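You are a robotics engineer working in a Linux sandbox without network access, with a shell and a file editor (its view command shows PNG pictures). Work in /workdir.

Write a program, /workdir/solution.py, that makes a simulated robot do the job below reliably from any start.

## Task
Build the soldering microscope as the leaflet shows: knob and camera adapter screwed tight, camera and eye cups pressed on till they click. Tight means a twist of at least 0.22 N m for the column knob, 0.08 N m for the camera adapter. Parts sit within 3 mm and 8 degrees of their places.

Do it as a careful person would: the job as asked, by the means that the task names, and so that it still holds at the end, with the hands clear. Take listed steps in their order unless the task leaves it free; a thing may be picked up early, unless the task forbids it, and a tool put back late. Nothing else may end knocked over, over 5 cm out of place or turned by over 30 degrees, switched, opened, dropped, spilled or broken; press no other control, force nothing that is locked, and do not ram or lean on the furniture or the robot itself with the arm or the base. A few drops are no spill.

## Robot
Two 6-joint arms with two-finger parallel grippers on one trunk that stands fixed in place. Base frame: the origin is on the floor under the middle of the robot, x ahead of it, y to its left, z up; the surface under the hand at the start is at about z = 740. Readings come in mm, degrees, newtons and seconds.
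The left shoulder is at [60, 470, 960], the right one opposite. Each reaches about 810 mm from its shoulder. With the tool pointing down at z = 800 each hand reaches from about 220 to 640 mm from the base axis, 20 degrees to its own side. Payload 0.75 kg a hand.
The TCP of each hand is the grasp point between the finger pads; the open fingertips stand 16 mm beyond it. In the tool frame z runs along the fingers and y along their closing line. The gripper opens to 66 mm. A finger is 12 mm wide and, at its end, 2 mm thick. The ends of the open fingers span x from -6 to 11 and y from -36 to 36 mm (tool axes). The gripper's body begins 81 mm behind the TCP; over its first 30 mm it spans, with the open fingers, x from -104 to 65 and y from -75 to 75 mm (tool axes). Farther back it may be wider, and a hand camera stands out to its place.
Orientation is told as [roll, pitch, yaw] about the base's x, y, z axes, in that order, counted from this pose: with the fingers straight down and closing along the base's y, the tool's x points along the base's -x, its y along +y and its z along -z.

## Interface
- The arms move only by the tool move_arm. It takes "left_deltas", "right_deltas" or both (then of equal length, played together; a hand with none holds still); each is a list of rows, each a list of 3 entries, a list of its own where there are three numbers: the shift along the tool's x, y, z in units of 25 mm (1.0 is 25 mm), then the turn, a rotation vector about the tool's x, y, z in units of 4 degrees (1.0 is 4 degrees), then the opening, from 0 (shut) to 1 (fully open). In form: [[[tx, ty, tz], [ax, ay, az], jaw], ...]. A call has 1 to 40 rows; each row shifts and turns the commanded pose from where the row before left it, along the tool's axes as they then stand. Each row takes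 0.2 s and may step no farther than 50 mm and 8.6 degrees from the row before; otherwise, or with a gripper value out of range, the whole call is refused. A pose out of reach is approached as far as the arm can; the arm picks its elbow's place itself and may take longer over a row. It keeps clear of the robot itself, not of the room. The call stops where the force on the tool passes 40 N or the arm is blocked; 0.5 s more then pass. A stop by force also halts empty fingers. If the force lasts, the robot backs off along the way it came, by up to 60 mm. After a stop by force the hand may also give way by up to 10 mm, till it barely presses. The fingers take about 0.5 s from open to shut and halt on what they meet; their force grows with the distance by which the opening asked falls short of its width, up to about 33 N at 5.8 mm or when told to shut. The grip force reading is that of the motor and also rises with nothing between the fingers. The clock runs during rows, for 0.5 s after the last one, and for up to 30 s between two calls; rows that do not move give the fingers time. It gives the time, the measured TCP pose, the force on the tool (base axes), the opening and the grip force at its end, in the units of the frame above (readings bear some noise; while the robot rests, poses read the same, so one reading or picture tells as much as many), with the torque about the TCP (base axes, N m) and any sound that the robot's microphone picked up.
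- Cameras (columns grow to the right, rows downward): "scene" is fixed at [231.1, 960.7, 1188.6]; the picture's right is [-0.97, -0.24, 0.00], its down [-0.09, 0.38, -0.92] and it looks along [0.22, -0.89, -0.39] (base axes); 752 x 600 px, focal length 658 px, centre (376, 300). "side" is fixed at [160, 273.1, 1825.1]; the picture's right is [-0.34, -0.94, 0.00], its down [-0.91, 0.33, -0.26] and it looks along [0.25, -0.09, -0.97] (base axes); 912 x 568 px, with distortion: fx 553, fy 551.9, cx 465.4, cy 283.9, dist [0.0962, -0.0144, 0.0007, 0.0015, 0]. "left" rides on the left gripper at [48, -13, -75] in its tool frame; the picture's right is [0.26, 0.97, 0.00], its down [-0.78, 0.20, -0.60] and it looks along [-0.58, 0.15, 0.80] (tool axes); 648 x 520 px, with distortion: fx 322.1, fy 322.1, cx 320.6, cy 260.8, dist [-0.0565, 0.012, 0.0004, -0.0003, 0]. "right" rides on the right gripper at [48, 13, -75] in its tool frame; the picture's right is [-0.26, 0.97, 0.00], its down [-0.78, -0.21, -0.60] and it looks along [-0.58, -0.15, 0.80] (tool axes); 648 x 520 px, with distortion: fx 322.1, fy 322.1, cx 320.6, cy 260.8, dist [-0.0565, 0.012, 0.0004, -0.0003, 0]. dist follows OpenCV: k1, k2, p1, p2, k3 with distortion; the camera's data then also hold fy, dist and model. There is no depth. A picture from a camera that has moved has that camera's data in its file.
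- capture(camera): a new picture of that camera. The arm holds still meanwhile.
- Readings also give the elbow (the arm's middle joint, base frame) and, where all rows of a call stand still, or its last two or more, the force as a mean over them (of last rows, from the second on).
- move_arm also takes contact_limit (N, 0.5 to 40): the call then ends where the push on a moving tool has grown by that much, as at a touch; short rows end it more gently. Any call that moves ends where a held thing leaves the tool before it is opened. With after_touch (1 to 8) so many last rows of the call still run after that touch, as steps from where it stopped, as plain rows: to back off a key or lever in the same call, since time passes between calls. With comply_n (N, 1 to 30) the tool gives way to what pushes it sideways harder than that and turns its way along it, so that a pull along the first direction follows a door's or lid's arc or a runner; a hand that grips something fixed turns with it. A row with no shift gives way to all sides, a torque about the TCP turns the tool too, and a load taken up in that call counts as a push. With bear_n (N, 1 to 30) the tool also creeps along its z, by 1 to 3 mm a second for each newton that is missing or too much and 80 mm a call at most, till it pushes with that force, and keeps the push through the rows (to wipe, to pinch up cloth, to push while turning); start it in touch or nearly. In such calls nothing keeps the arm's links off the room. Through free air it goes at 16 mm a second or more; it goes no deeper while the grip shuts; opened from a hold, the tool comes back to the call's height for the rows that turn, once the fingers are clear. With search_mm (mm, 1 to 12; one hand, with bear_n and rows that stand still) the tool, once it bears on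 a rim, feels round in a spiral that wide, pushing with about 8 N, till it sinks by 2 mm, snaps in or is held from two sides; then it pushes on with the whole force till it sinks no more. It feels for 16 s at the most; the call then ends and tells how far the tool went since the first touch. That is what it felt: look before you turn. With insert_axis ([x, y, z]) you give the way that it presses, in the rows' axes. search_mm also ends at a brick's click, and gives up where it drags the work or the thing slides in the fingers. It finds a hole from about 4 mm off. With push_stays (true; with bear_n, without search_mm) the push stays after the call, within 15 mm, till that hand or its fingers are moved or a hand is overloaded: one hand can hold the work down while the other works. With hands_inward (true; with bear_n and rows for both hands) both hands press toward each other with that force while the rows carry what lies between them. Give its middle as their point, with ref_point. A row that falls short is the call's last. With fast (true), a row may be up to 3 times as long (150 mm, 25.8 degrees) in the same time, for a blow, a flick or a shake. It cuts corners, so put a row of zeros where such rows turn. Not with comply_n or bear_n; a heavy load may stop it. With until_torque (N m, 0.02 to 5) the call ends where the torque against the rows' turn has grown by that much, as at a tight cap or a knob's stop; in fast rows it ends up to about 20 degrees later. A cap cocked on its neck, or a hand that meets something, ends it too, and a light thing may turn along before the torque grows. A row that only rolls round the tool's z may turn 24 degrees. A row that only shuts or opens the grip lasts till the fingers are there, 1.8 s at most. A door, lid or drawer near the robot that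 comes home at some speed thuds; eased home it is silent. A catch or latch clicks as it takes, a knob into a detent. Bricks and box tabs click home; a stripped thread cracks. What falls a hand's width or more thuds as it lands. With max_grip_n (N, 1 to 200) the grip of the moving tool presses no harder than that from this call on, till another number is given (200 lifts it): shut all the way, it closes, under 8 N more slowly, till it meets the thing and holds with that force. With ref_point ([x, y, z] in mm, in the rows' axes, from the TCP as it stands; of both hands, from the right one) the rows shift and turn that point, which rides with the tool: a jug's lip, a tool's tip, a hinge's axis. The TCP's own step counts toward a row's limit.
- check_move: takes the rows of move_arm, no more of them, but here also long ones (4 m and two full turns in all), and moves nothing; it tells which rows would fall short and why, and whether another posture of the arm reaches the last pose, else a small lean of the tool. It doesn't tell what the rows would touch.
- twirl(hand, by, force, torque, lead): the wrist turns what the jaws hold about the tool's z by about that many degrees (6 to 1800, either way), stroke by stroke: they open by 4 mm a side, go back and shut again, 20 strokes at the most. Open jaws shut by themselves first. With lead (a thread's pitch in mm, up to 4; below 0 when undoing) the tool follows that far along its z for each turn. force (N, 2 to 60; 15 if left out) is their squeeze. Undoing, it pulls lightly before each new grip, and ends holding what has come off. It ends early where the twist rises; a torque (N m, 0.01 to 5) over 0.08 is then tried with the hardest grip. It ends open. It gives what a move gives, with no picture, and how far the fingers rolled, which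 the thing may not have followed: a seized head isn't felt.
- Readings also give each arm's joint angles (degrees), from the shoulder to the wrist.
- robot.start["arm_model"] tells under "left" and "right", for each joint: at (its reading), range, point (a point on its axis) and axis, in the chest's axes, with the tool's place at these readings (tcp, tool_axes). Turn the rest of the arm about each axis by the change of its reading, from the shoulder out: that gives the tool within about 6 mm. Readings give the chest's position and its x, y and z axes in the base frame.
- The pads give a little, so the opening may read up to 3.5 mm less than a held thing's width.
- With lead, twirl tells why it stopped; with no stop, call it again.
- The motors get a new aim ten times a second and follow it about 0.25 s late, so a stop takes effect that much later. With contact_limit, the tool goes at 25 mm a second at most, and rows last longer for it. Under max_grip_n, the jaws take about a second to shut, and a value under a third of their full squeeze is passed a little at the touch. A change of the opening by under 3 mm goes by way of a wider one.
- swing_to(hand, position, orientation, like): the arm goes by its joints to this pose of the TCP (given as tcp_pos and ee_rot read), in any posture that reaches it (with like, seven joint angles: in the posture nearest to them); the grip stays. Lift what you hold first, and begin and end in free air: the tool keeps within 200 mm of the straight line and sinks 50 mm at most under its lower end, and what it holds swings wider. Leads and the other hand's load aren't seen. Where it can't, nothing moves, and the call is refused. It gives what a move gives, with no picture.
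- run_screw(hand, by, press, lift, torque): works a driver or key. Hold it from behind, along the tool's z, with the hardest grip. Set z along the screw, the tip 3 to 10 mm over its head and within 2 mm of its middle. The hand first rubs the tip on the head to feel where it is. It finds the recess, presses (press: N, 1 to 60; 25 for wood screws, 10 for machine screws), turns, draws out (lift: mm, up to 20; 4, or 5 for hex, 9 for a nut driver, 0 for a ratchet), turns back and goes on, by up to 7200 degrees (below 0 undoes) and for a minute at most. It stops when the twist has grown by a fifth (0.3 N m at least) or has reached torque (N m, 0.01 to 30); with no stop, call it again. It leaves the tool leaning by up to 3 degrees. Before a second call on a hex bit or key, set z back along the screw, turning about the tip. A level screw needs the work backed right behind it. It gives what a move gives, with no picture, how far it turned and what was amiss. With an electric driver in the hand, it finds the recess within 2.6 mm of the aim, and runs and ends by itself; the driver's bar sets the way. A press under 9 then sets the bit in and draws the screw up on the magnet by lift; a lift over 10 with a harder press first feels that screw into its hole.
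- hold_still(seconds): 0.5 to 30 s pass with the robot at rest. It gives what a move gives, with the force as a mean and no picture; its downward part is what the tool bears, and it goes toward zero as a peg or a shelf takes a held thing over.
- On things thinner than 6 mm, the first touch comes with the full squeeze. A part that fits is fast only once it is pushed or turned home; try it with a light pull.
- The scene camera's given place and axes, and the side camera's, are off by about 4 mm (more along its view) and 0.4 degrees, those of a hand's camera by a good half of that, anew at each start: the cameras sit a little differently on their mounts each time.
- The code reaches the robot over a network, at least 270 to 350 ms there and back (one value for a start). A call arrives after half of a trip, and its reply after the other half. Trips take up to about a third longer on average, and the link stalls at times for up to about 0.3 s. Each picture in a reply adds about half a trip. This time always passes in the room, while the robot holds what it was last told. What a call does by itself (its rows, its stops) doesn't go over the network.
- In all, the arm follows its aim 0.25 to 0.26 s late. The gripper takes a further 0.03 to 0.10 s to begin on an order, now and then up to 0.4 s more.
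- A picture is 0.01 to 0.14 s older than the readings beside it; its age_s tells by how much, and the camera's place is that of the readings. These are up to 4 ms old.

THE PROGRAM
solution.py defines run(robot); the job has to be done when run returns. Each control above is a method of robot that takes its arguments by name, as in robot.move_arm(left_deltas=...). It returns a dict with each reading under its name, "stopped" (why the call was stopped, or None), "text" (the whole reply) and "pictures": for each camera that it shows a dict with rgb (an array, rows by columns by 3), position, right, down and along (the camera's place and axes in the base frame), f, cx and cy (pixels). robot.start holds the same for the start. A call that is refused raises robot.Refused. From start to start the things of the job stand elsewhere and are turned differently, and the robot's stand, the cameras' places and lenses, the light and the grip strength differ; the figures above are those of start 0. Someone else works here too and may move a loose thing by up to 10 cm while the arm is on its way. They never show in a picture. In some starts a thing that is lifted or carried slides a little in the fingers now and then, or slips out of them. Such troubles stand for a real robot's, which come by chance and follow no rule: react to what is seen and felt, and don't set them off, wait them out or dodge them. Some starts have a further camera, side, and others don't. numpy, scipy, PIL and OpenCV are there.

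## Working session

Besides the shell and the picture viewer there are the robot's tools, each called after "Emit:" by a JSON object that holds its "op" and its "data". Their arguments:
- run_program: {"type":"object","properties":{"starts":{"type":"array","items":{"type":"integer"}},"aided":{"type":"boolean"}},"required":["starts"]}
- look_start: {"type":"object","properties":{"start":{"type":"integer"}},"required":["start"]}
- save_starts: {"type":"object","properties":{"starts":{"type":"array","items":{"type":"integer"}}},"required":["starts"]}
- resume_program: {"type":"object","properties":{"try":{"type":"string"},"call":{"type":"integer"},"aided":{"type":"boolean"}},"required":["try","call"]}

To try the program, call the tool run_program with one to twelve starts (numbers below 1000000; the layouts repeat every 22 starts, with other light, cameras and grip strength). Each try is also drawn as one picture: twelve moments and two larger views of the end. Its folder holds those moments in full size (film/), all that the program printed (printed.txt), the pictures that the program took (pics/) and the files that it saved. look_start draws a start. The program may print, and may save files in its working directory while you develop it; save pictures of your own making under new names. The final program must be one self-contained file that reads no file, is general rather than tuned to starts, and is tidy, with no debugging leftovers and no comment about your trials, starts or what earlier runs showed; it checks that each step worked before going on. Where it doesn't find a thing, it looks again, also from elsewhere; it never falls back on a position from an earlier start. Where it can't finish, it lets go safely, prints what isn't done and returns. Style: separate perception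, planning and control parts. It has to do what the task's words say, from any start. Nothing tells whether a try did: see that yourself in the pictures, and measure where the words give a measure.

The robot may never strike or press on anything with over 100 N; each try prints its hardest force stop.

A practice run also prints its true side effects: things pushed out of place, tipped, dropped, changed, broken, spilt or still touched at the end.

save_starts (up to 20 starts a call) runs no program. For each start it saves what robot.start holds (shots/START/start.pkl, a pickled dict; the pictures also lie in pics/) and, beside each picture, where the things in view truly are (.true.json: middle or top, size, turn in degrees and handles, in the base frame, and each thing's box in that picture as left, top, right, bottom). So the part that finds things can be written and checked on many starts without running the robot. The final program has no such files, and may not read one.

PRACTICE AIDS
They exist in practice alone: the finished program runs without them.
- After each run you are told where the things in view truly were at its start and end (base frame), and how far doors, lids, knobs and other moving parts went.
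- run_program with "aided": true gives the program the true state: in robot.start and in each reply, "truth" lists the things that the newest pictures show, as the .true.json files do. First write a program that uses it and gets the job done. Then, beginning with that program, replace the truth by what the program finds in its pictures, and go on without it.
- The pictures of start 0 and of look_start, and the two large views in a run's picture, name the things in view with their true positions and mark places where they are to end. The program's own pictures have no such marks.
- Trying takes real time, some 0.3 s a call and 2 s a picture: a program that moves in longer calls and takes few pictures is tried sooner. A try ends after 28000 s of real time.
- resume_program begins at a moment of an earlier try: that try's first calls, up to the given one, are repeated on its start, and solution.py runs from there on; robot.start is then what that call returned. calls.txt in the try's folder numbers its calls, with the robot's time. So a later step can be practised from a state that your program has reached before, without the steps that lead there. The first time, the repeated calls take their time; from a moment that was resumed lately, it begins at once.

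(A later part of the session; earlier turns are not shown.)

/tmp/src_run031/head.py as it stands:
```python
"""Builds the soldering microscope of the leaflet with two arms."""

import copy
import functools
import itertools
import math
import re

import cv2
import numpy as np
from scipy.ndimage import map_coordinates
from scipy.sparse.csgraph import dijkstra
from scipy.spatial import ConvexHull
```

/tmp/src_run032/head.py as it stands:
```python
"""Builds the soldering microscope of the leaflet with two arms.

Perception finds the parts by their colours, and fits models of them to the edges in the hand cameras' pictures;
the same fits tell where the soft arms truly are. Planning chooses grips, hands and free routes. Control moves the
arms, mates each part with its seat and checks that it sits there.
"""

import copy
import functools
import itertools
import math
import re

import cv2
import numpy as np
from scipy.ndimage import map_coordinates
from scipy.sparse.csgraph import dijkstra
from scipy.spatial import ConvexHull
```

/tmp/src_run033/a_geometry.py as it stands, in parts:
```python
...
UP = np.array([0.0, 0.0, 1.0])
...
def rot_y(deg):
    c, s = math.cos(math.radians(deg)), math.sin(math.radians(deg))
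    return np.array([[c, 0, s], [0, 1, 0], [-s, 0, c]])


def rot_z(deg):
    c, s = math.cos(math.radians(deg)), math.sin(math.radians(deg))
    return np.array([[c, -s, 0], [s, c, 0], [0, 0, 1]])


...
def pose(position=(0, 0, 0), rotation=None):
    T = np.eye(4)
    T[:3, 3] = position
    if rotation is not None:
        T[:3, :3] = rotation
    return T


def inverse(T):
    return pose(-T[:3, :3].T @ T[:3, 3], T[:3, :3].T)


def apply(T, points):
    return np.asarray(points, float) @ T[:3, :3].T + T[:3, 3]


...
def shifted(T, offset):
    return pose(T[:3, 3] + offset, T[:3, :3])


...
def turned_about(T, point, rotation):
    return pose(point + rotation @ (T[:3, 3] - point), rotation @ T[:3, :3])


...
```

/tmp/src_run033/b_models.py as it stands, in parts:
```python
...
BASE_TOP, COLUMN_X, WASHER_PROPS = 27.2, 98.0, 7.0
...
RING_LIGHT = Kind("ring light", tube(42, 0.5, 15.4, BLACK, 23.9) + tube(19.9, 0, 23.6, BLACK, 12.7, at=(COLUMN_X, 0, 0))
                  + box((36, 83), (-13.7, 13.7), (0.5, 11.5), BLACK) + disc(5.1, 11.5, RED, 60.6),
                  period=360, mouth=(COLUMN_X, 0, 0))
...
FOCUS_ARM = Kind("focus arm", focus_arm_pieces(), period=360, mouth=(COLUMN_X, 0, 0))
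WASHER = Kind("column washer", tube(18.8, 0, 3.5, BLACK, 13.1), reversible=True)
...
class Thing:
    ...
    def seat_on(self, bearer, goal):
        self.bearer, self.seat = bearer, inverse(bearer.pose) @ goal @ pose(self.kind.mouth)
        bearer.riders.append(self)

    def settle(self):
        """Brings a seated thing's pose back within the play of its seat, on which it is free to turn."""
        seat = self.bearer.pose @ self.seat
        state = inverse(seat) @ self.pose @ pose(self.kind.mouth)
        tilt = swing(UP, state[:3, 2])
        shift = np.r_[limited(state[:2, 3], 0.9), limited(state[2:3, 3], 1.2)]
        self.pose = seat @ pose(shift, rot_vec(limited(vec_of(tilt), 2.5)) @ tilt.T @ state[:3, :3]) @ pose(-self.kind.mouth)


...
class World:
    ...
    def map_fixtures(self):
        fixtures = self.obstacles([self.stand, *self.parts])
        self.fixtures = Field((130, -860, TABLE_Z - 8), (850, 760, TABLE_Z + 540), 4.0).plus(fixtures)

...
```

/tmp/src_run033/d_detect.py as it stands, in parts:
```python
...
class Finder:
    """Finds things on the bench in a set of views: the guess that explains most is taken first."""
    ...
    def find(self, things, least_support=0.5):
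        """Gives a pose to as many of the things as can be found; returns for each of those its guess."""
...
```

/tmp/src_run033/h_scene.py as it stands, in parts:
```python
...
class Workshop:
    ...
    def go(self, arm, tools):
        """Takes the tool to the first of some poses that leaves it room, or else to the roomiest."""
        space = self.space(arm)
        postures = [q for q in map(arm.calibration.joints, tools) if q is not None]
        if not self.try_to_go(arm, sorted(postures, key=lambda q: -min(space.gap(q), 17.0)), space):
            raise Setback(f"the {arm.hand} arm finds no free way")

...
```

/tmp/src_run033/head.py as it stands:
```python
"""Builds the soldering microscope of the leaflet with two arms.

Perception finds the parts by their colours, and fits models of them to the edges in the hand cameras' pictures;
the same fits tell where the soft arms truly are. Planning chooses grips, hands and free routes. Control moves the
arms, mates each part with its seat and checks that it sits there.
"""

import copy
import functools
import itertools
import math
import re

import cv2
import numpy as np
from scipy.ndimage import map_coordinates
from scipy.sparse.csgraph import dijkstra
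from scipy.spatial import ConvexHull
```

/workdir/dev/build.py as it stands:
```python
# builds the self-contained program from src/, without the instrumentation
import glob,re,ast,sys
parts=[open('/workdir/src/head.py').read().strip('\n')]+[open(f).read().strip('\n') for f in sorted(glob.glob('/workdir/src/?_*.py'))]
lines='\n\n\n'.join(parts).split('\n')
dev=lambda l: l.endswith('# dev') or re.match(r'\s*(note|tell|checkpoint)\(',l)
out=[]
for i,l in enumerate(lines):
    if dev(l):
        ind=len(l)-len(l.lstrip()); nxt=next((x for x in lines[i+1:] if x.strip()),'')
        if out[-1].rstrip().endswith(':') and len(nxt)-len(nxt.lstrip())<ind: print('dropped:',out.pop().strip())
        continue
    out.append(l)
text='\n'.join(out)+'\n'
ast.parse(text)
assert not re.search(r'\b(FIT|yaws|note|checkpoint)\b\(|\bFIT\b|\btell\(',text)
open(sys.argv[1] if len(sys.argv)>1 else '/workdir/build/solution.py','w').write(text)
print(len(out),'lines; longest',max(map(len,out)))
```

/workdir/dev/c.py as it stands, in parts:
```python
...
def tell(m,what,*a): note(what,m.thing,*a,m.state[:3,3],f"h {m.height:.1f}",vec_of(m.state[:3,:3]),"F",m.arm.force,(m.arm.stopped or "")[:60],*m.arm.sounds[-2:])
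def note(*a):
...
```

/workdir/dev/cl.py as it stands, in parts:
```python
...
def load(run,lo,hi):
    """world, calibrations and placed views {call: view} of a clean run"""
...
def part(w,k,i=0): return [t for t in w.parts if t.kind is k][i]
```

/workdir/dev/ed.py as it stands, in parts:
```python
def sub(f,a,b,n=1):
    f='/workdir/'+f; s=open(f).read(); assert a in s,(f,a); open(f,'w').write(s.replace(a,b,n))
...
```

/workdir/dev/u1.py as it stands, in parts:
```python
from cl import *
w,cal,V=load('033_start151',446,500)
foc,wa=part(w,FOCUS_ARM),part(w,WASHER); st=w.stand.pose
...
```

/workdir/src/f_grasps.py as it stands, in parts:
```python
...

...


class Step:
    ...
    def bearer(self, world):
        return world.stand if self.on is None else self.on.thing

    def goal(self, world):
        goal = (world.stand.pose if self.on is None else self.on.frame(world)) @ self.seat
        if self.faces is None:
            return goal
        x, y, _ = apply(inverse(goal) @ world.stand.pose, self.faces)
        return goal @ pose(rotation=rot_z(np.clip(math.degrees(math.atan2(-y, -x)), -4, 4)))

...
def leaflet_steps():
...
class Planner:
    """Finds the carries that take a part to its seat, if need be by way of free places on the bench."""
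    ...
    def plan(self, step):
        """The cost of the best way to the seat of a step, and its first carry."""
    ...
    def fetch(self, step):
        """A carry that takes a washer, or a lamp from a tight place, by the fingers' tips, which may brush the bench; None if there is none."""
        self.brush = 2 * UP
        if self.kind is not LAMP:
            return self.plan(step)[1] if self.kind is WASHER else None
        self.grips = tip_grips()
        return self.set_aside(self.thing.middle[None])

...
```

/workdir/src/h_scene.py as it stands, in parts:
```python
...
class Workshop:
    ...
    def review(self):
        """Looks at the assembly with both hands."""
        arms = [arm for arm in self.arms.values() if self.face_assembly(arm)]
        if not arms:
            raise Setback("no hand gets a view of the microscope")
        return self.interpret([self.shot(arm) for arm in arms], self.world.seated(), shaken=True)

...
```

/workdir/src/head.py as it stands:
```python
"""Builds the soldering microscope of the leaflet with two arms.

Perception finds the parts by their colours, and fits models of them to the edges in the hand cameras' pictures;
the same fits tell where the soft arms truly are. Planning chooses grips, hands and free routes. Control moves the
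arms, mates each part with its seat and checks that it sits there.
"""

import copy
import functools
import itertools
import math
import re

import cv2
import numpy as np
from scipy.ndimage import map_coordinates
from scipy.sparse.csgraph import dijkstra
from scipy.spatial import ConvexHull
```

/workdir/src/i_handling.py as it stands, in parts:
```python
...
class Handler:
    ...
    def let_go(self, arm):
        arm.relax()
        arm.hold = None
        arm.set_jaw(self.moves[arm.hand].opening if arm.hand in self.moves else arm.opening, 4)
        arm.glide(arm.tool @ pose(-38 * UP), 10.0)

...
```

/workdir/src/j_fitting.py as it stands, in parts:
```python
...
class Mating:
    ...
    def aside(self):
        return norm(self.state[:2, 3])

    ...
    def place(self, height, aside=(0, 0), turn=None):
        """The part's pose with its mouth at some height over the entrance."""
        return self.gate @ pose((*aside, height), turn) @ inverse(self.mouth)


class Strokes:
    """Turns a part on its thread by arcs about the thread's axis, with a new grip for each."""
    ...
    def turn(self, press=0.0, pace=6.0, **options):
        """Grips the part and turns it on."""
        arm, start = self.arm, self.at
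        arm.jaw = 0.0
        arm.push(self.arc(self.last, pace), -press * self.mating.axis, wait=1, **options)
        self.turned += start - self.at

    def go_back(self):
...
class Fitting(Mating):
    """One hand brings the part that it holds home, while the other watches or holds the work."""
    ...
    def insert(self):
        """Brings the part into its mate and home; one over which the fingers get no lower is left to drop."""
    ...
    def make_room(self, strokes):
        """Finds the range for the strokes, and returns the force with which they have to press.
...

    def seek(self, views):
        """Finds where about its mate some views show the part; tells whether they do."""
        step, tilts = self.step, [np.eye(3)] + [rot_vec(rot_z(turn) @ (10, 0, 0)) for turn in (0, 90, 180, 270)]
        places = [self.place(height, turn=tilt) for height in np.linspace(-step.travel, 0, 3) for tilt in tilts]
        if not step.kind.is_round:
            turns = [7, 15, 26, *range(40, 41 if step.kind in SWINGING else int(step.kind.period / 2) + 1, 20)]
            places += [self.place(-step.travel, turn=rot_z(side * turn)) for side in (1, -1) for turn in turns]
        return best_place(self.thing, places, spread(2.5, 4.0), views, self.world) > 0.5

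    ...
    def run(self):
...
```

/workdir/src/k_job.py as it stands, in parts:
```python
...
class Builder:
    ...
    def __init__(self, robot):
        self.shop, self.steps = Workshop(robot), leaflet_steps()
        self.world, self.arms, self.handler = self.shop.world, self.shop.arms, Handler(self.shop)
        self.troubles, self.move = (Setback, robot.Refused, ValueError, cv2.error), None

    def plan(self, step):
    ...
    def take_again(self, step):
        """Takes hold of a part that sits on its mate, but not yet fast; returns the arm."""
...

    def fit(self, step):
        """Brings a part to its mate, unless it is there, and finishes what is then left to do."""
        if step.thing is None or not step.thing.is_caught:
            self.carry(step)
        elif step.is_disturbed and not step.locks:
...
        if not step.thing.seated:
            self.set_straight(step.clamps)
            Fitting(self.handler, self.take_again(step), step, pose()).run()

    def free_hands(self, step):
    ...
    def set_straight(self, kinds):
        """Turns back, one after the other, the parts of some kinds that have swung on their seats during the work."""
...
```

View /tmp/a.png

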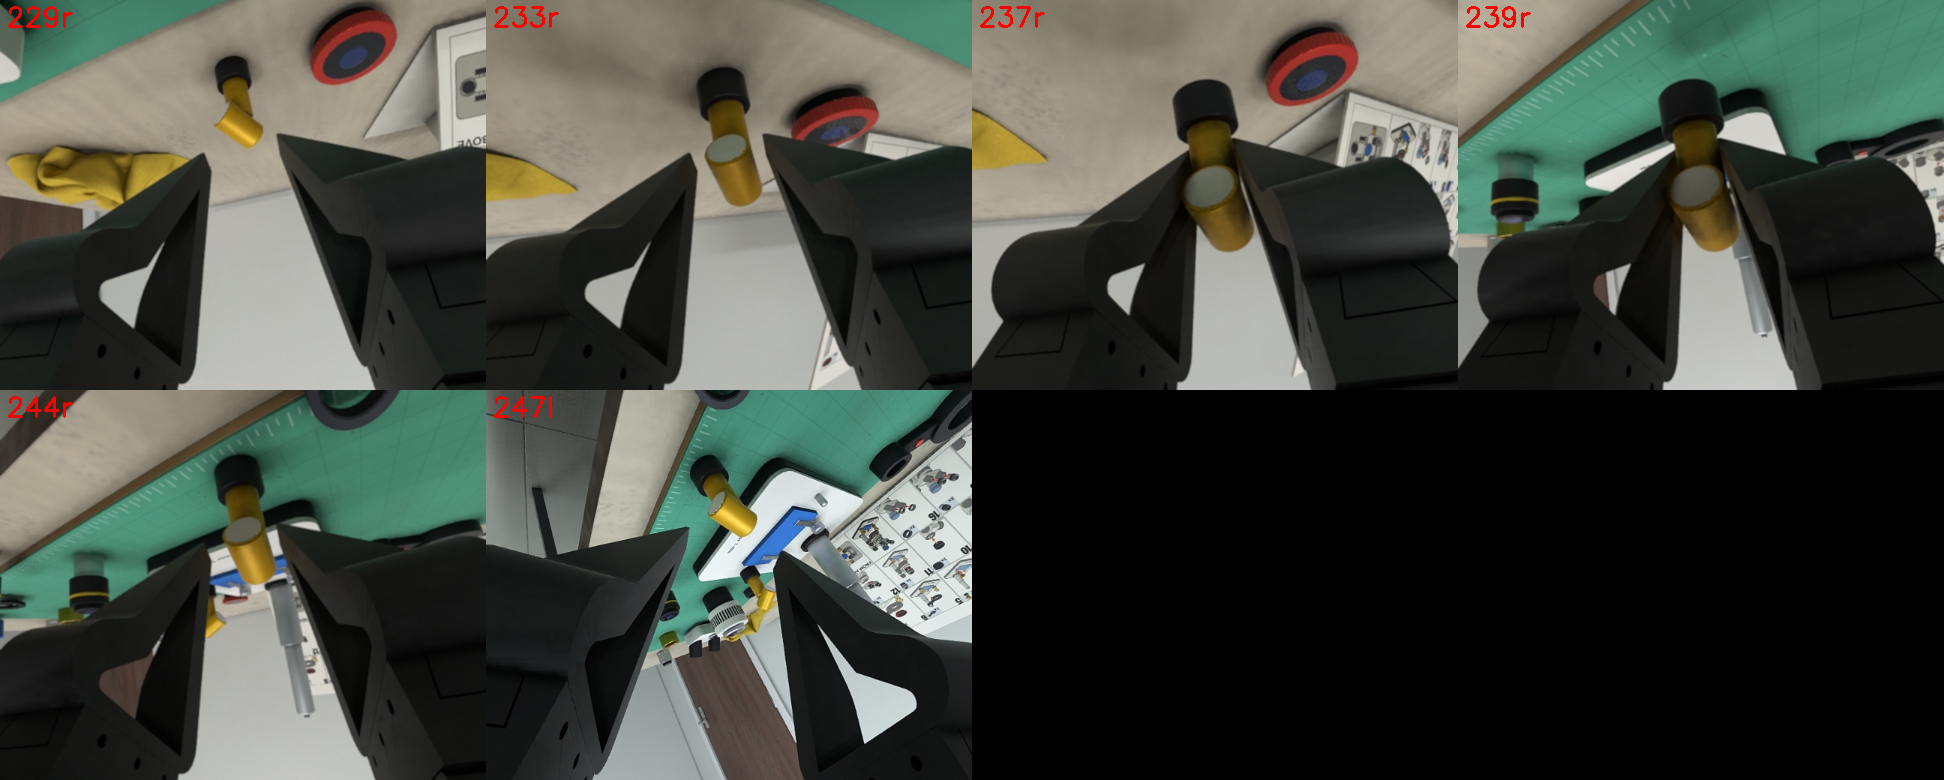

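```bash
cd /workdir && python3 - <<'E'
import sys; sys.path.insert(0,'dev')
from ed import sub,cut
sub('src/b_models.py','''    def settle(self):''','''    def unseat(self):
        self.bearer.riders.remove(self)
        self.bearer = None

    def settle(self):''')
f='src/f_grasps.py'
sub(f,'''SCREWING_DRAG = {RING_LIGHT: 0.6, FOCUS_ARM: 0.5}  # Degrees by which the later screwing turns these parts back.
''','''SCREWING_DRAG = {RING_LIGHT: 0.6, FOCUS_ARM: 0.55}  # Degrees by which the later screwing turns these parts back.
CLAMPED_TURN = -0.25  # The focus arm's best turn under the tight knob, with the adapter still to come.
''')
f='src/j_fitting.py'
sub(f,'''    def seek(self, views):''','''    def unscrew(self):
        """Undoes the part by about a third of a turn, and lets go."""
        strokes = Strokes(self.arm, self, self.handler.moves[self.arm.hand].opening, self.step.travel)
        self.make_room(strokes)
        strokes.first, strokes.last = strokes.last, strokes.first
        for _ in range(math.ceil(110 / (strokes.last - strokes.first))):
            strokes.go_back()
            strokes.turn()
            tell(self, "undo", strokes.turned)
        self.handler.let_go(self.arm)
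        self.thing.pose = self.place(-self.step.travel)

    def seek(self, views):''')
f='src/k_job.py'
sub(f,'''        self.troubles, self.move = (Setback, robot.Refused, ValueError, cv2.error), None
''','''        self.troubles, self.move, self.spare_clampings = (Setback, robot.Refused, ValueError, cv2.error), None, 2
''')
sub(f,'''    def fit(self, step):''','''    def is_clamped_askew(self):
        """Looks whether the knob has dragged the focus arm too far, and if so allows for that in the arm's seat."""
        holder = next(step for step in self.steps if step.kind is FOCUS_ARM)
        self.shop.review()
        error = -math.degrees((inverse(self.world.stand.pose) @ holder.thing.pose)[1, 3] / COLUMN_X) - CLAMPED_TURN
        note("clamped", error)
        if abs(error) > 0.75:
            holder.seat = holder.seat @ turned_about(pose(), holder.mouth, rot_z(np.clip(-0.85 * error, -1.6, 1.6)))
        return abs(error) > 0.75

    def fit(self, step):''')
sub(f,'''        if not step.thing.seated:
            self.set_straight(step.clamps)
            Fitting(self.handler, self.take_again(step), step, pose()).run()
''','''        while not step.thing.seated:
            self.set_straight(step.clamps)
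            Fitting(self.handler, self.take_again(step), step, pose()).run()
            if step.clamps and self.spare_clampings and self.is_clamped_askew():
                print(f"Undoing the {step.kind.name} a little: it has dragged the focus arm aside.")
                self.spare_clampings -= 1
                step.thing.unseat()
                Fitting(self.handler, self.take_again(step), step, pose()).unscrew()
''')
E
python3 dev/build.py; cat dev/sim.py; cat /tmp/ya/137.txt; cat > dev/u4.py <<'E'
from cl import *
w,cal,V=load('033_start151',500,555)
w.map_fixtures(); S=leaflet_steps()
for st in S[:9]:
    st.thing=[t for t in w.parts if t.kind is st.kind and not t.seated][0]; g=st.goal(w); st.thing.pose=g; st.thing.seat_on(st.bearer(w),g)
wa=part(w,WASHER); foc=S[8].thing; f0=foc.pose
Finder([V[n] for n in (507,509,511,513)],w).find([wa],0.58); print(wa.pose.round(2)); p0=wa.pose
for dz,tilt in ((0,0),(1.2,0),(1.2,1.5),(0,-2.5)):
    foc.pose=shifted(turned_about(f0,apply(f0,FOCUS_ARM.mouth),rot_y(tilt)),dz*UP)
    for low in (0,1):
        wa.pose=shifted(p0,-low*UP); m=Planner(w,cal,wa).plan(S[9]); m2=Planner(w,cal,wa).fetch(S[9]); print(dz,tilt,low,m[0],m2 and (m2.hand,m2.is_final))
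E
OMP_NUM_THREADS=1 timeout 200 python3 dev/u4.py
```

```text
dropped: if best > least_support:
3265 lines; longest 147
# offline smoke test: a kinematic fake robot with a known world and no pictures
from c import *
import g1,traceback
class FakeRobot:
    class Refused(Exception): pass
    def __init__(s):
        s.q={h:PARKED.copy() for h in HANDS}; s.open={h:66. for h in HANDS}; s.start=s.reply(); s.log=[]; s.rows=0; s.calls=0
    def reply(s,**k):
        r=dict(text='',stopped=None,pictures={})
        for h in HANDS:
            T=forward(h,s.q[h]); R=T[:3,:3]@TOOL_DOWN.T
            r.update({h+'_tcp_pos':T[:3,3],h+'_ee_rot':np.degrees([math.atan2(R[2,1],R[2,2]),-math.asin(R[2,0]),math.atan2(R[1,0],R[0,0])]),h+'_joint angles':np.insert(s.q[h],2,0),h+'_opening':s.open[h],h+'_wrist_force':np.zeros(3),h+'_wrist_torque':np.zeros(3)})
        return {**r,**k}
def install(b):
    r=b.shop.robot
    def send(a,commands,rest=2,wait=0,**o):
        r.calls+=1; r.rows+=len(commands)+rest+wait; stop=None; q=a.q
        if 'until_torque' in o:
            r.n=getattr(r,'n',0)+1
            if r.n%19>=16: stop='the torque grew'; commands=commands[:1]
        for c in commands:
            assert np.isfinite(c).all(); p=a.play(q); q=np.clip(q,c-p,c+p)
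        r.q[a.hand]=q; m=b.handler.moves.get(a.hand); r.open[a.hand]=a.jaw*66 if a.jaw else m.width
        a.read(r.reply(stopped=stop,text='heard: snap'*(a.slack is not None))); a.slack=(commands[-1]-q) if len(commands) else a.slack
    Arm.send=send
    class F:
        views=[None]; things=[]
        def misses(s,*a): return False
        def support(s,*a): return 1.
        def tally(s,*a): return np.array([100,100])
    Workshop.look=lambda s,*a,**k:F(); Workshop.interpret=Workshop.look; Workshop.shot=lambda *a:None
    L._ns.update(note=lambda *a:print('  ',*[x for x in a if isinstance(x,(str,int,float,Exception))]) if '-v' in sys.argv and a[0] in('==','range','steady','SETBACK') or a[0]=='SETBACK' else None,tell=lambda *a:None)
for s in [int(a) for a in sys.argv[1:] if a.isdigit()]:
    r=FakeRobot(); b=Builder(r); w,cal=g1.loadworld(s); b.world=b.shop.world=b.handler.world=w; b.ATTEMPTS=2; t0=time.time()
    for h in HANDS: b.arms[h].calibration=cal[h]
    install(b); print('==',s)
    for st in b.steps:
        try: b.do(st)
        except Setback as e:
            print('FAILED',e); b.free_hands(st); t=st.thing=next(t for t in w.parts if t.kind is st.kind and not t.seated); t.pose=st.goal(w); t.seat_on(st.bearer(w),t.pose)
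    for k,a in((8,3),(12,-3),(5,-3)):
        t=b.steps[k].thing; t.move_to(turned_about(t.pose,apply(t.pose,t.kind.mouth),rot_z(a))); b.handler.straighten(b.steps[k]); t.move_to(b.steps[k].goal(w))
    b.set_straight((RING_LIGHT,FOCUS_ARM)); b.set_straight((HEAD,)); b.leave(); print('moves',r.calls,'rows',r.rows,'cpu',round(time.time()-t0))
033_start137 445l:0.9 446r:-0.0 466l:0.7 475l:1.5 478l:1.6 481l:1.5 484l:1.6 489l:1.3 513l:2.4 518l:2.3 523l:0.4 524r:1.2 526l:0.6 527r:1.2 532l:0.9 533r:1.2 535l:1.4 536r:1.2 609l:3.7 610r:4.1 616l:3.4 619l:0.8 622l:-0.7 629l:-0.5 630r:-0.2 673l:-1.2 676l:-1.3 679l:-1.3 766r:-1.0 917l:-2.9 926l:-3.0 973l:-2.0 974r:-1.5 996l:-2.0 997r:-1.4
[[   1.      0.     -0.02  526.01]
 [  -0.      1.      0.   -561.05]
 [   0.02   -0.      1.    739.44]
 [   0.      0.      0.      1.  ]]
0 0 0 inf ('right', True)
0 0 1 inf ('right', True)
1.2 0 0 inf ('right', True)
1.2 0 1 inf ('right', True)
1.2 1.5 0 inf ('right', True)
1.2 1.5 1 inf ('right', True)
0 -2.5 0 inf ('right', True)
0 -2.5 1 inf ('right', True)
```

```bash
cd /workdir && cat dev/sim.py | head -150
```

```text
# offline smoke test: a kinematic fake robot with a known world and no pictures
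from c import *
import g1,traceback
class FakeRobot:
    class Refused(Exception): pass
    def __init__(s):
        s.q={h:PARKED.copy() for h in HANDS}; s.open={h:66. for h in HANDS}; s.start=s.reply(); s.log=[]; s.rows=0; s.calls=0
    def reply(s,**k):
        r=dict(text='',stopped=None,pictures={})
        for h in HANDS:
            T=forward(h,s.q[h]); R=T[:3,:3]@TOOL_DOWN.T
            r.update({h+'_tcp_pos':T[:3,3],h+'_ee_rot':np.degrees([math.atan2(R[2,1],R[2,2]),-math.asin(R[2,0]),math.atan2(R[1,0],R[0,0])]),h+'_joint angles':np.insert(s.q[h],2,0),h+'_opening':s.open[h],h+'_wrist_force':np.zeros(3),h+'_wrist_torque':np.zeros(3)})
        return {**r,**k}
def install(b):
    r=b.shop.robot
    def send(a,commands,rest=2,wait=0,**o):
        r.calls+=1; r.rows+=len(commands)+rest+wait; stop=None; q=a.q
        if 'until_torque' in o:
            r.n=getattr(r,'n',0)+1
            if r.n%19>=16: stop='the torque grew'; commands=commands[:1]
        for c in commands:
            assert np.isfinite(c).all(); p=a.play(q); q=np.clip(q,c-p,c+p)
        r.q[a.hand]=q; m=b.handler.moves.get(a.hand); r.open[a.hand]=a.jaw*66 if a.jaw else m.width
        a.read(r.reply(stopped=stop,text='heard: snap'*(a.slack is not None))); a.slack=(commands[-1]-q) if len(commands) else a.slack
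    Arm.send=send
    class F:
        views=[None]; things=[]
        def misses(s,*a): return False
        def support(s,*a): return 1.
        def tally(s,*a): return np.array([100,100])
    Workshop.look=lambda s,*a,**k:F(); Workshop.interpret=Workshop.look; Workshop.shot=lambda *a:None
    L._ns.update(note=lambda *a:print('  ',*[x for x in a if isinstance(x,(str,int,float,Exception))]) if '-v' in sys.argv and a[0] in('==','range','steady','SETBACK') or a[0]=='SETBACK' else None,tell=lambda *a:None)
for s in [int(a) for a in sys.argv[1:] if a.isdigit()]:
    r=FakeRobot(); b=Builder(r); w,cal=g1.loadworld(s); b.world=b.shop.world=b.handler.world=w; b.ATTEMPTS=2; t0=time.time()
    for h in HANDS: b.arms[h].calibration=cal[h]
    install(b); print('==',s)
    for st in b.steps:
        try: b.do(st)
        except Setback as e:
            print('FAILED',e); b.free_hands(st); t=st.thing=next(t for t in w.parts if t.kind is st.kind and not t.seated); t.pose=st.goal(w); t.seat_on(st.bearer(w),t.pose)
    for k,a in((8,3),(12,-3),(5,-3)):
        t=b.steps[k].thing; t.move_to(turned_about(t.pose,apply(t.pose,t.kind.mouth),rot_z(a))); b.handler.straighten(b.steps[k]); t.move_to(b.steps[k].goal(w))
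    b.set_straight((RING_LIGHT,FOCUS_ARM)); b.set_straight((HEAD,)); b.leave(); print('moves',r.calls,'rows',r.rows,'cpu',round(time.time()-t0))
```

```bash
cd /workdir && cat src/k_job.py
```

```text
# ======================================================================================
# The job: building step by step
# ======================================================================================


class Builder:
    """Takes the steps of the leaflet one by one, and tries again after a setback."""

    ATTEMPTS, STRAIGHT = 10, {FOCUS_ARM: 0.55, HEAD: 1.15, RING_LIGHT: 1.0}

    def __init__(self, robot):
        self.shop, self.steps = Workshop(robot), leaflet_steps()
        self.world, self.arms, self.handler = self.shop.world, self.shop.arms, Handler(self.shop)
        self.troubles, self.move, self.spare_clampings = (Setback, robot.Refused, ValueError, cv2.error), None, 2

    def plan(self, step):
        """The next carry for a step: of the handiest part of its kind, or else of a part that is in the way."""
        things = [t for t in self.world.loose() if t.kind is step.kind]
        if not things:
            raise Setback(f"no {step.kind.name} has been found")
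        planners = [self.shop.planner(thing) for thing in things]
        move = min((planner.plan(step) for planner in planners), key=lambda option: option[0])[1]
        carries = (lambda planner: planner.plan(step)[1], lambda planner: planner.fetch(step))
        move = move or next(filter(None, (planner.make_way(step, carry) for carry in carries for planner in planners)), None)
        if move is None:
            raise self.handler.lose(things[0], "seems to lie where no hand can take it")
        return move

    def take_again(self, step):
        """Takes hold of a part that sits on its mate, but not yet fast; returns the arm."""
        thing, goal, step.is_disturbed = step.thing, step.goal(self.world), True
        height = apply(inverse(goal), thing.middle)[2] - thing.kind.middle[2]
        turn = 0.0 if thing.kind.is_round else -step.swing(self.world)
        thing.pose = goal @ pose(np.clip(height, 0, step.travel) * UP)
        thing.pose = thing.swung(turn)
        thing.allow(spread((0.5, 0.5, 1.0), 0.7))
        move = self.move = self.shop.planner(thing).in_place(HANDS, strokes=step.pitch > 0)
        if move is None:
            raise Setback(f"no hand can take hold of the {thing.kind.name} again")
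        arm = self.shop.take_arm(move.hand)
        arm.hold = Hold(thing, self.handler.close_on(arm, move, lambda: self.shop.look(arm, [thing], shaken=True)), move.contact)
        return arm

    def carry(self, step):
        """Carries a part for a step to its seat, by way of the bench if need be."""
        for _ in range(8):
            move = self.move = self.plan(step)
            note("==", move.thing.kind.name, move.hand, move.is_final, move.width, angle_between((move.goal @ move.grip)[:3, 2], -UP))
            arm = self.handler.pick(move)
            if arm is not None and move.is_final:
                step.thing = move.thing
                return Fitting(self.handler, arm, step, move.likeness).run()
            if arm is not None:
                self.handler.set_down(arm, move.goal)
        raise Setback(f"the {step.kind.name} does not get to its place")

    def is_clamped_askew(self):
        """Looks whether the knob has dragged the focus arm too far, and if so allows for that in the arm's seat."""
        holder = next(step for step in self.steps if step.kind is FOCUS_ARM)
        self.shop.review()
        error = -math.degrees((inverse(self.world.stand.pose) @ holder.thing.pose)[1, 3] / COLUMN_X) - CLAMPED_TURN
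        note("clamped", error)
        if abs(error) > 0.75:
            holder.seat = holder.seat @ turned_about(pose(), holder.mouth, rot_z(np.clip(-0.85 * error, -1.6, 1.6)))
        return abs(error) > 0.75

    def fit(self, step):
        """Brings a part to its mate, unless it is there, and finishes what is then left to do."""
        if step.thing is None or not step.thing.is_caught:
            self.carry(step)
        elif step.is_disturbed and not step.locks:
            Fitting(self.handler, self.shop.take_arm(nearest_hand(step.thing.middle)), step, pose()).finish(True)
        while not step.thing.seated:
            self.set_straight(step.clamps)
            Fitting(self.handler, self.take_again(step), step, pose()).run()
            if step.clamps and self.spare_clampings and self.is_clamped_askew():
                print(f"Undoing the {step.kind.name} a little: it has dragged the focus arm aside.")
                self.spare_clampings -= 1
                step.thing.unseat()
                Fitting(self.handler, self.take_again(step), step, pose()).unscrew()

    def free_hands(self, step):
        """Gets the hands free after a setback; a part that is held and not fast goes back on the bench."""
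        handler = self.handler
        for arm in sorted(self.arms.values(), key=lambda arm: arm.held is not None):
            if arm.held is not None and handler.is_empty(arm):
                handler.lose(arm.held, "has fallen")
                arm.hold = None
            if arm.held is not None and not arm.held.is_caught:
                arm.relax()
                arm.glide(shifted(arm.tool, step.way_out(self.world, arm.held, 20.0)))
                self.shop.park(arm.partner)
                handler.look(arm)
                handler.set_down(arm, self.shop.planner(arm.held).put_away(arm.hand, arm.hold.place, handler.moves[arm.hand].opening))
            elif arm.jaw == 0 or arm.held is not None or self.shop.space(arm).gap(arm.q) < 5:
                handler.let_go(arm)

    def find_strays(self, step, attempt):
        """Looks for parts that went astray: round where they were, and then, if the step needs one, all over the table."""
        point, self.handler.astray = self.handler.astray, None
        if point is not None:
            self.shop.search(point, attempt)
            note("searched", [t.kind.name for t in self.world.parts if t.pose is None])
        if any(t.kind is step.kind and t.pose is None for t in self.world.parts):
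            self.shop.search(None, attempt)
            note("surveyed", [t.kind.name for t in self.world.parts if t.pose is None])

    def do(self, step):
        for attempt in range(self.ATTEMPTS):
            try:
                self.move = None
                if attempt:
                    self.free_hands(step)
                self.find_strays(step, attempt)
                return self.fit(step)
            except self.troubles as trouble:
                note("SETBACK", trouble)
                print(f"Trying again: {trouble}.")
                if self.move is not None and self.move.thing.pose is not None:
                    self.move.thing.shunned.append(self.move)
        raise Setback(f"the {step.kind.name} could not be fitted")

    def set_straight(self, kinds):
        """Turns back, one after the other, the parts of some kinds that have swung on their seats during the work."""
        steps = [step for step in self.steps if step.kind in kinds]
        for attempt in range(4 * len(steps)):
            try:
                if attempt:
                    self.free_hands(steps[0])
                self.shop.review()
                swung = [step for step in steps if abs(step.swing(self.world)) > self.STRAIGHT[step.kind]]
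                note("review", FIT, [round(step.swing(self.world), 1) for step in steps], yaws())
                if not swung:
                    return
                self.handler.straighten(swung[min(attempt // 2, len(swung) - 1)])
            except self.troubles as trouble:
                note("SETBACK", trouble)
                print(f"Trying again: {trouble}.")

    def build(self):
        self.shop.take_stock()
        checkpoint(self, "stock")
        for step in self.steps:
            self.do(step)
            checkpoint(self, f"{self.steps.index(step)}done")
            note("DONE", self.steps.index(step), step.kind.name)
        self.set_straight((HEAD,))

    def leave(self):
        """Lets go safely, takes the hands away and tells what is not done."""
        undone = [step for step in self.steps if step.thing is None or not step.thing.seated]
        actions = [functools.partial(self.free_hands, step) for step in undone[:1]]
        for action in actions + [functools.partial(self.shop.park, arm) for arm in self.arms.values()]:
            try:
                if self.world.fixtures is not None:
                    action()
            except self.troubles as trouble:
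                print(f"While taking the hands away: {trouble}.")
        print(f"Not fitted: {', '.join(step.kind.name for step in undone)}." if undone else "The microscope is built.")


def run(robot):
    builder = Builder(robot)
    try:
        builder.build()
    except Exception as trouble:
        print(f"Giving up: {trouble}.")
    builder.leave()
```

```bash
cd /workdir && sed -i 's/r.n%19>=16/r.n%20>=16/' dev/sim.py && python3 dev/build.py && cd dev && (time python3 sim.py 3 -v) 2>&1 | tail -70
```

```text
dropped: if best > least_support:
3265 lines; longest 147
== 3
   == stage plate left False 0.0
   == stage plate right True 30.00000001091927
   == stage clip right True 15.8 39.99999999342852
   == stage clip left False 15.8 50.000000002101636
   == stage clip right True 15.8 50.00000000954365
   == spot lamp right True 25.6 40.00000001155079
   == spot lamp right True 25.6 30.000000004979302
   == ring light left False 18.1 39.99999999428531
   == ring light right True 39.6 50.00000000760956
   == guard lens right True 55.6 39.99999999420635
   == spacer sleeve right True 35.6 50.000000005793645
   == focus arm left False 37.4 27.000000002101643
   == focus arm right True 37.4 56.99999999622751
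   == column washer right True 37.4 49.999999997000984
   == column knob right True 39.6 50.00000000819345
   range 5 -70 0.0 1.5072850979422583
   range 5 -70 0.0 5.2999999999999545
Undoing the column knob a little: it has dragged the focus arm aside.
   range 5 -70 0.0 5.2999999999999545
Undoing the column knob a little: it has dragged the focus arm aside.
   range 5 -70 0.0 5.2999999999999545
   == zoom body right True 57.8 49.999999994206355
   == prism head right True 29.6 23.89880089932194
   == camera adapter right True 31.3 40.000000010034896
   steady 29.6
   range 10 -90 0.0 1.4998141440820518
   == camera right True 40.00000000299901
   == eyepiece right True 29.7 56.17415502788969
   == eyepiece right True 29.7 67.3513708405743
   == eye cup right True 35.441820190373356
   == eye cup right True 41.703565318085914
The microscope is built.
moves 882 rows 13277 cpu 134

real	2m16.073s
user	2m7.230s
sys	0m0.664s
```

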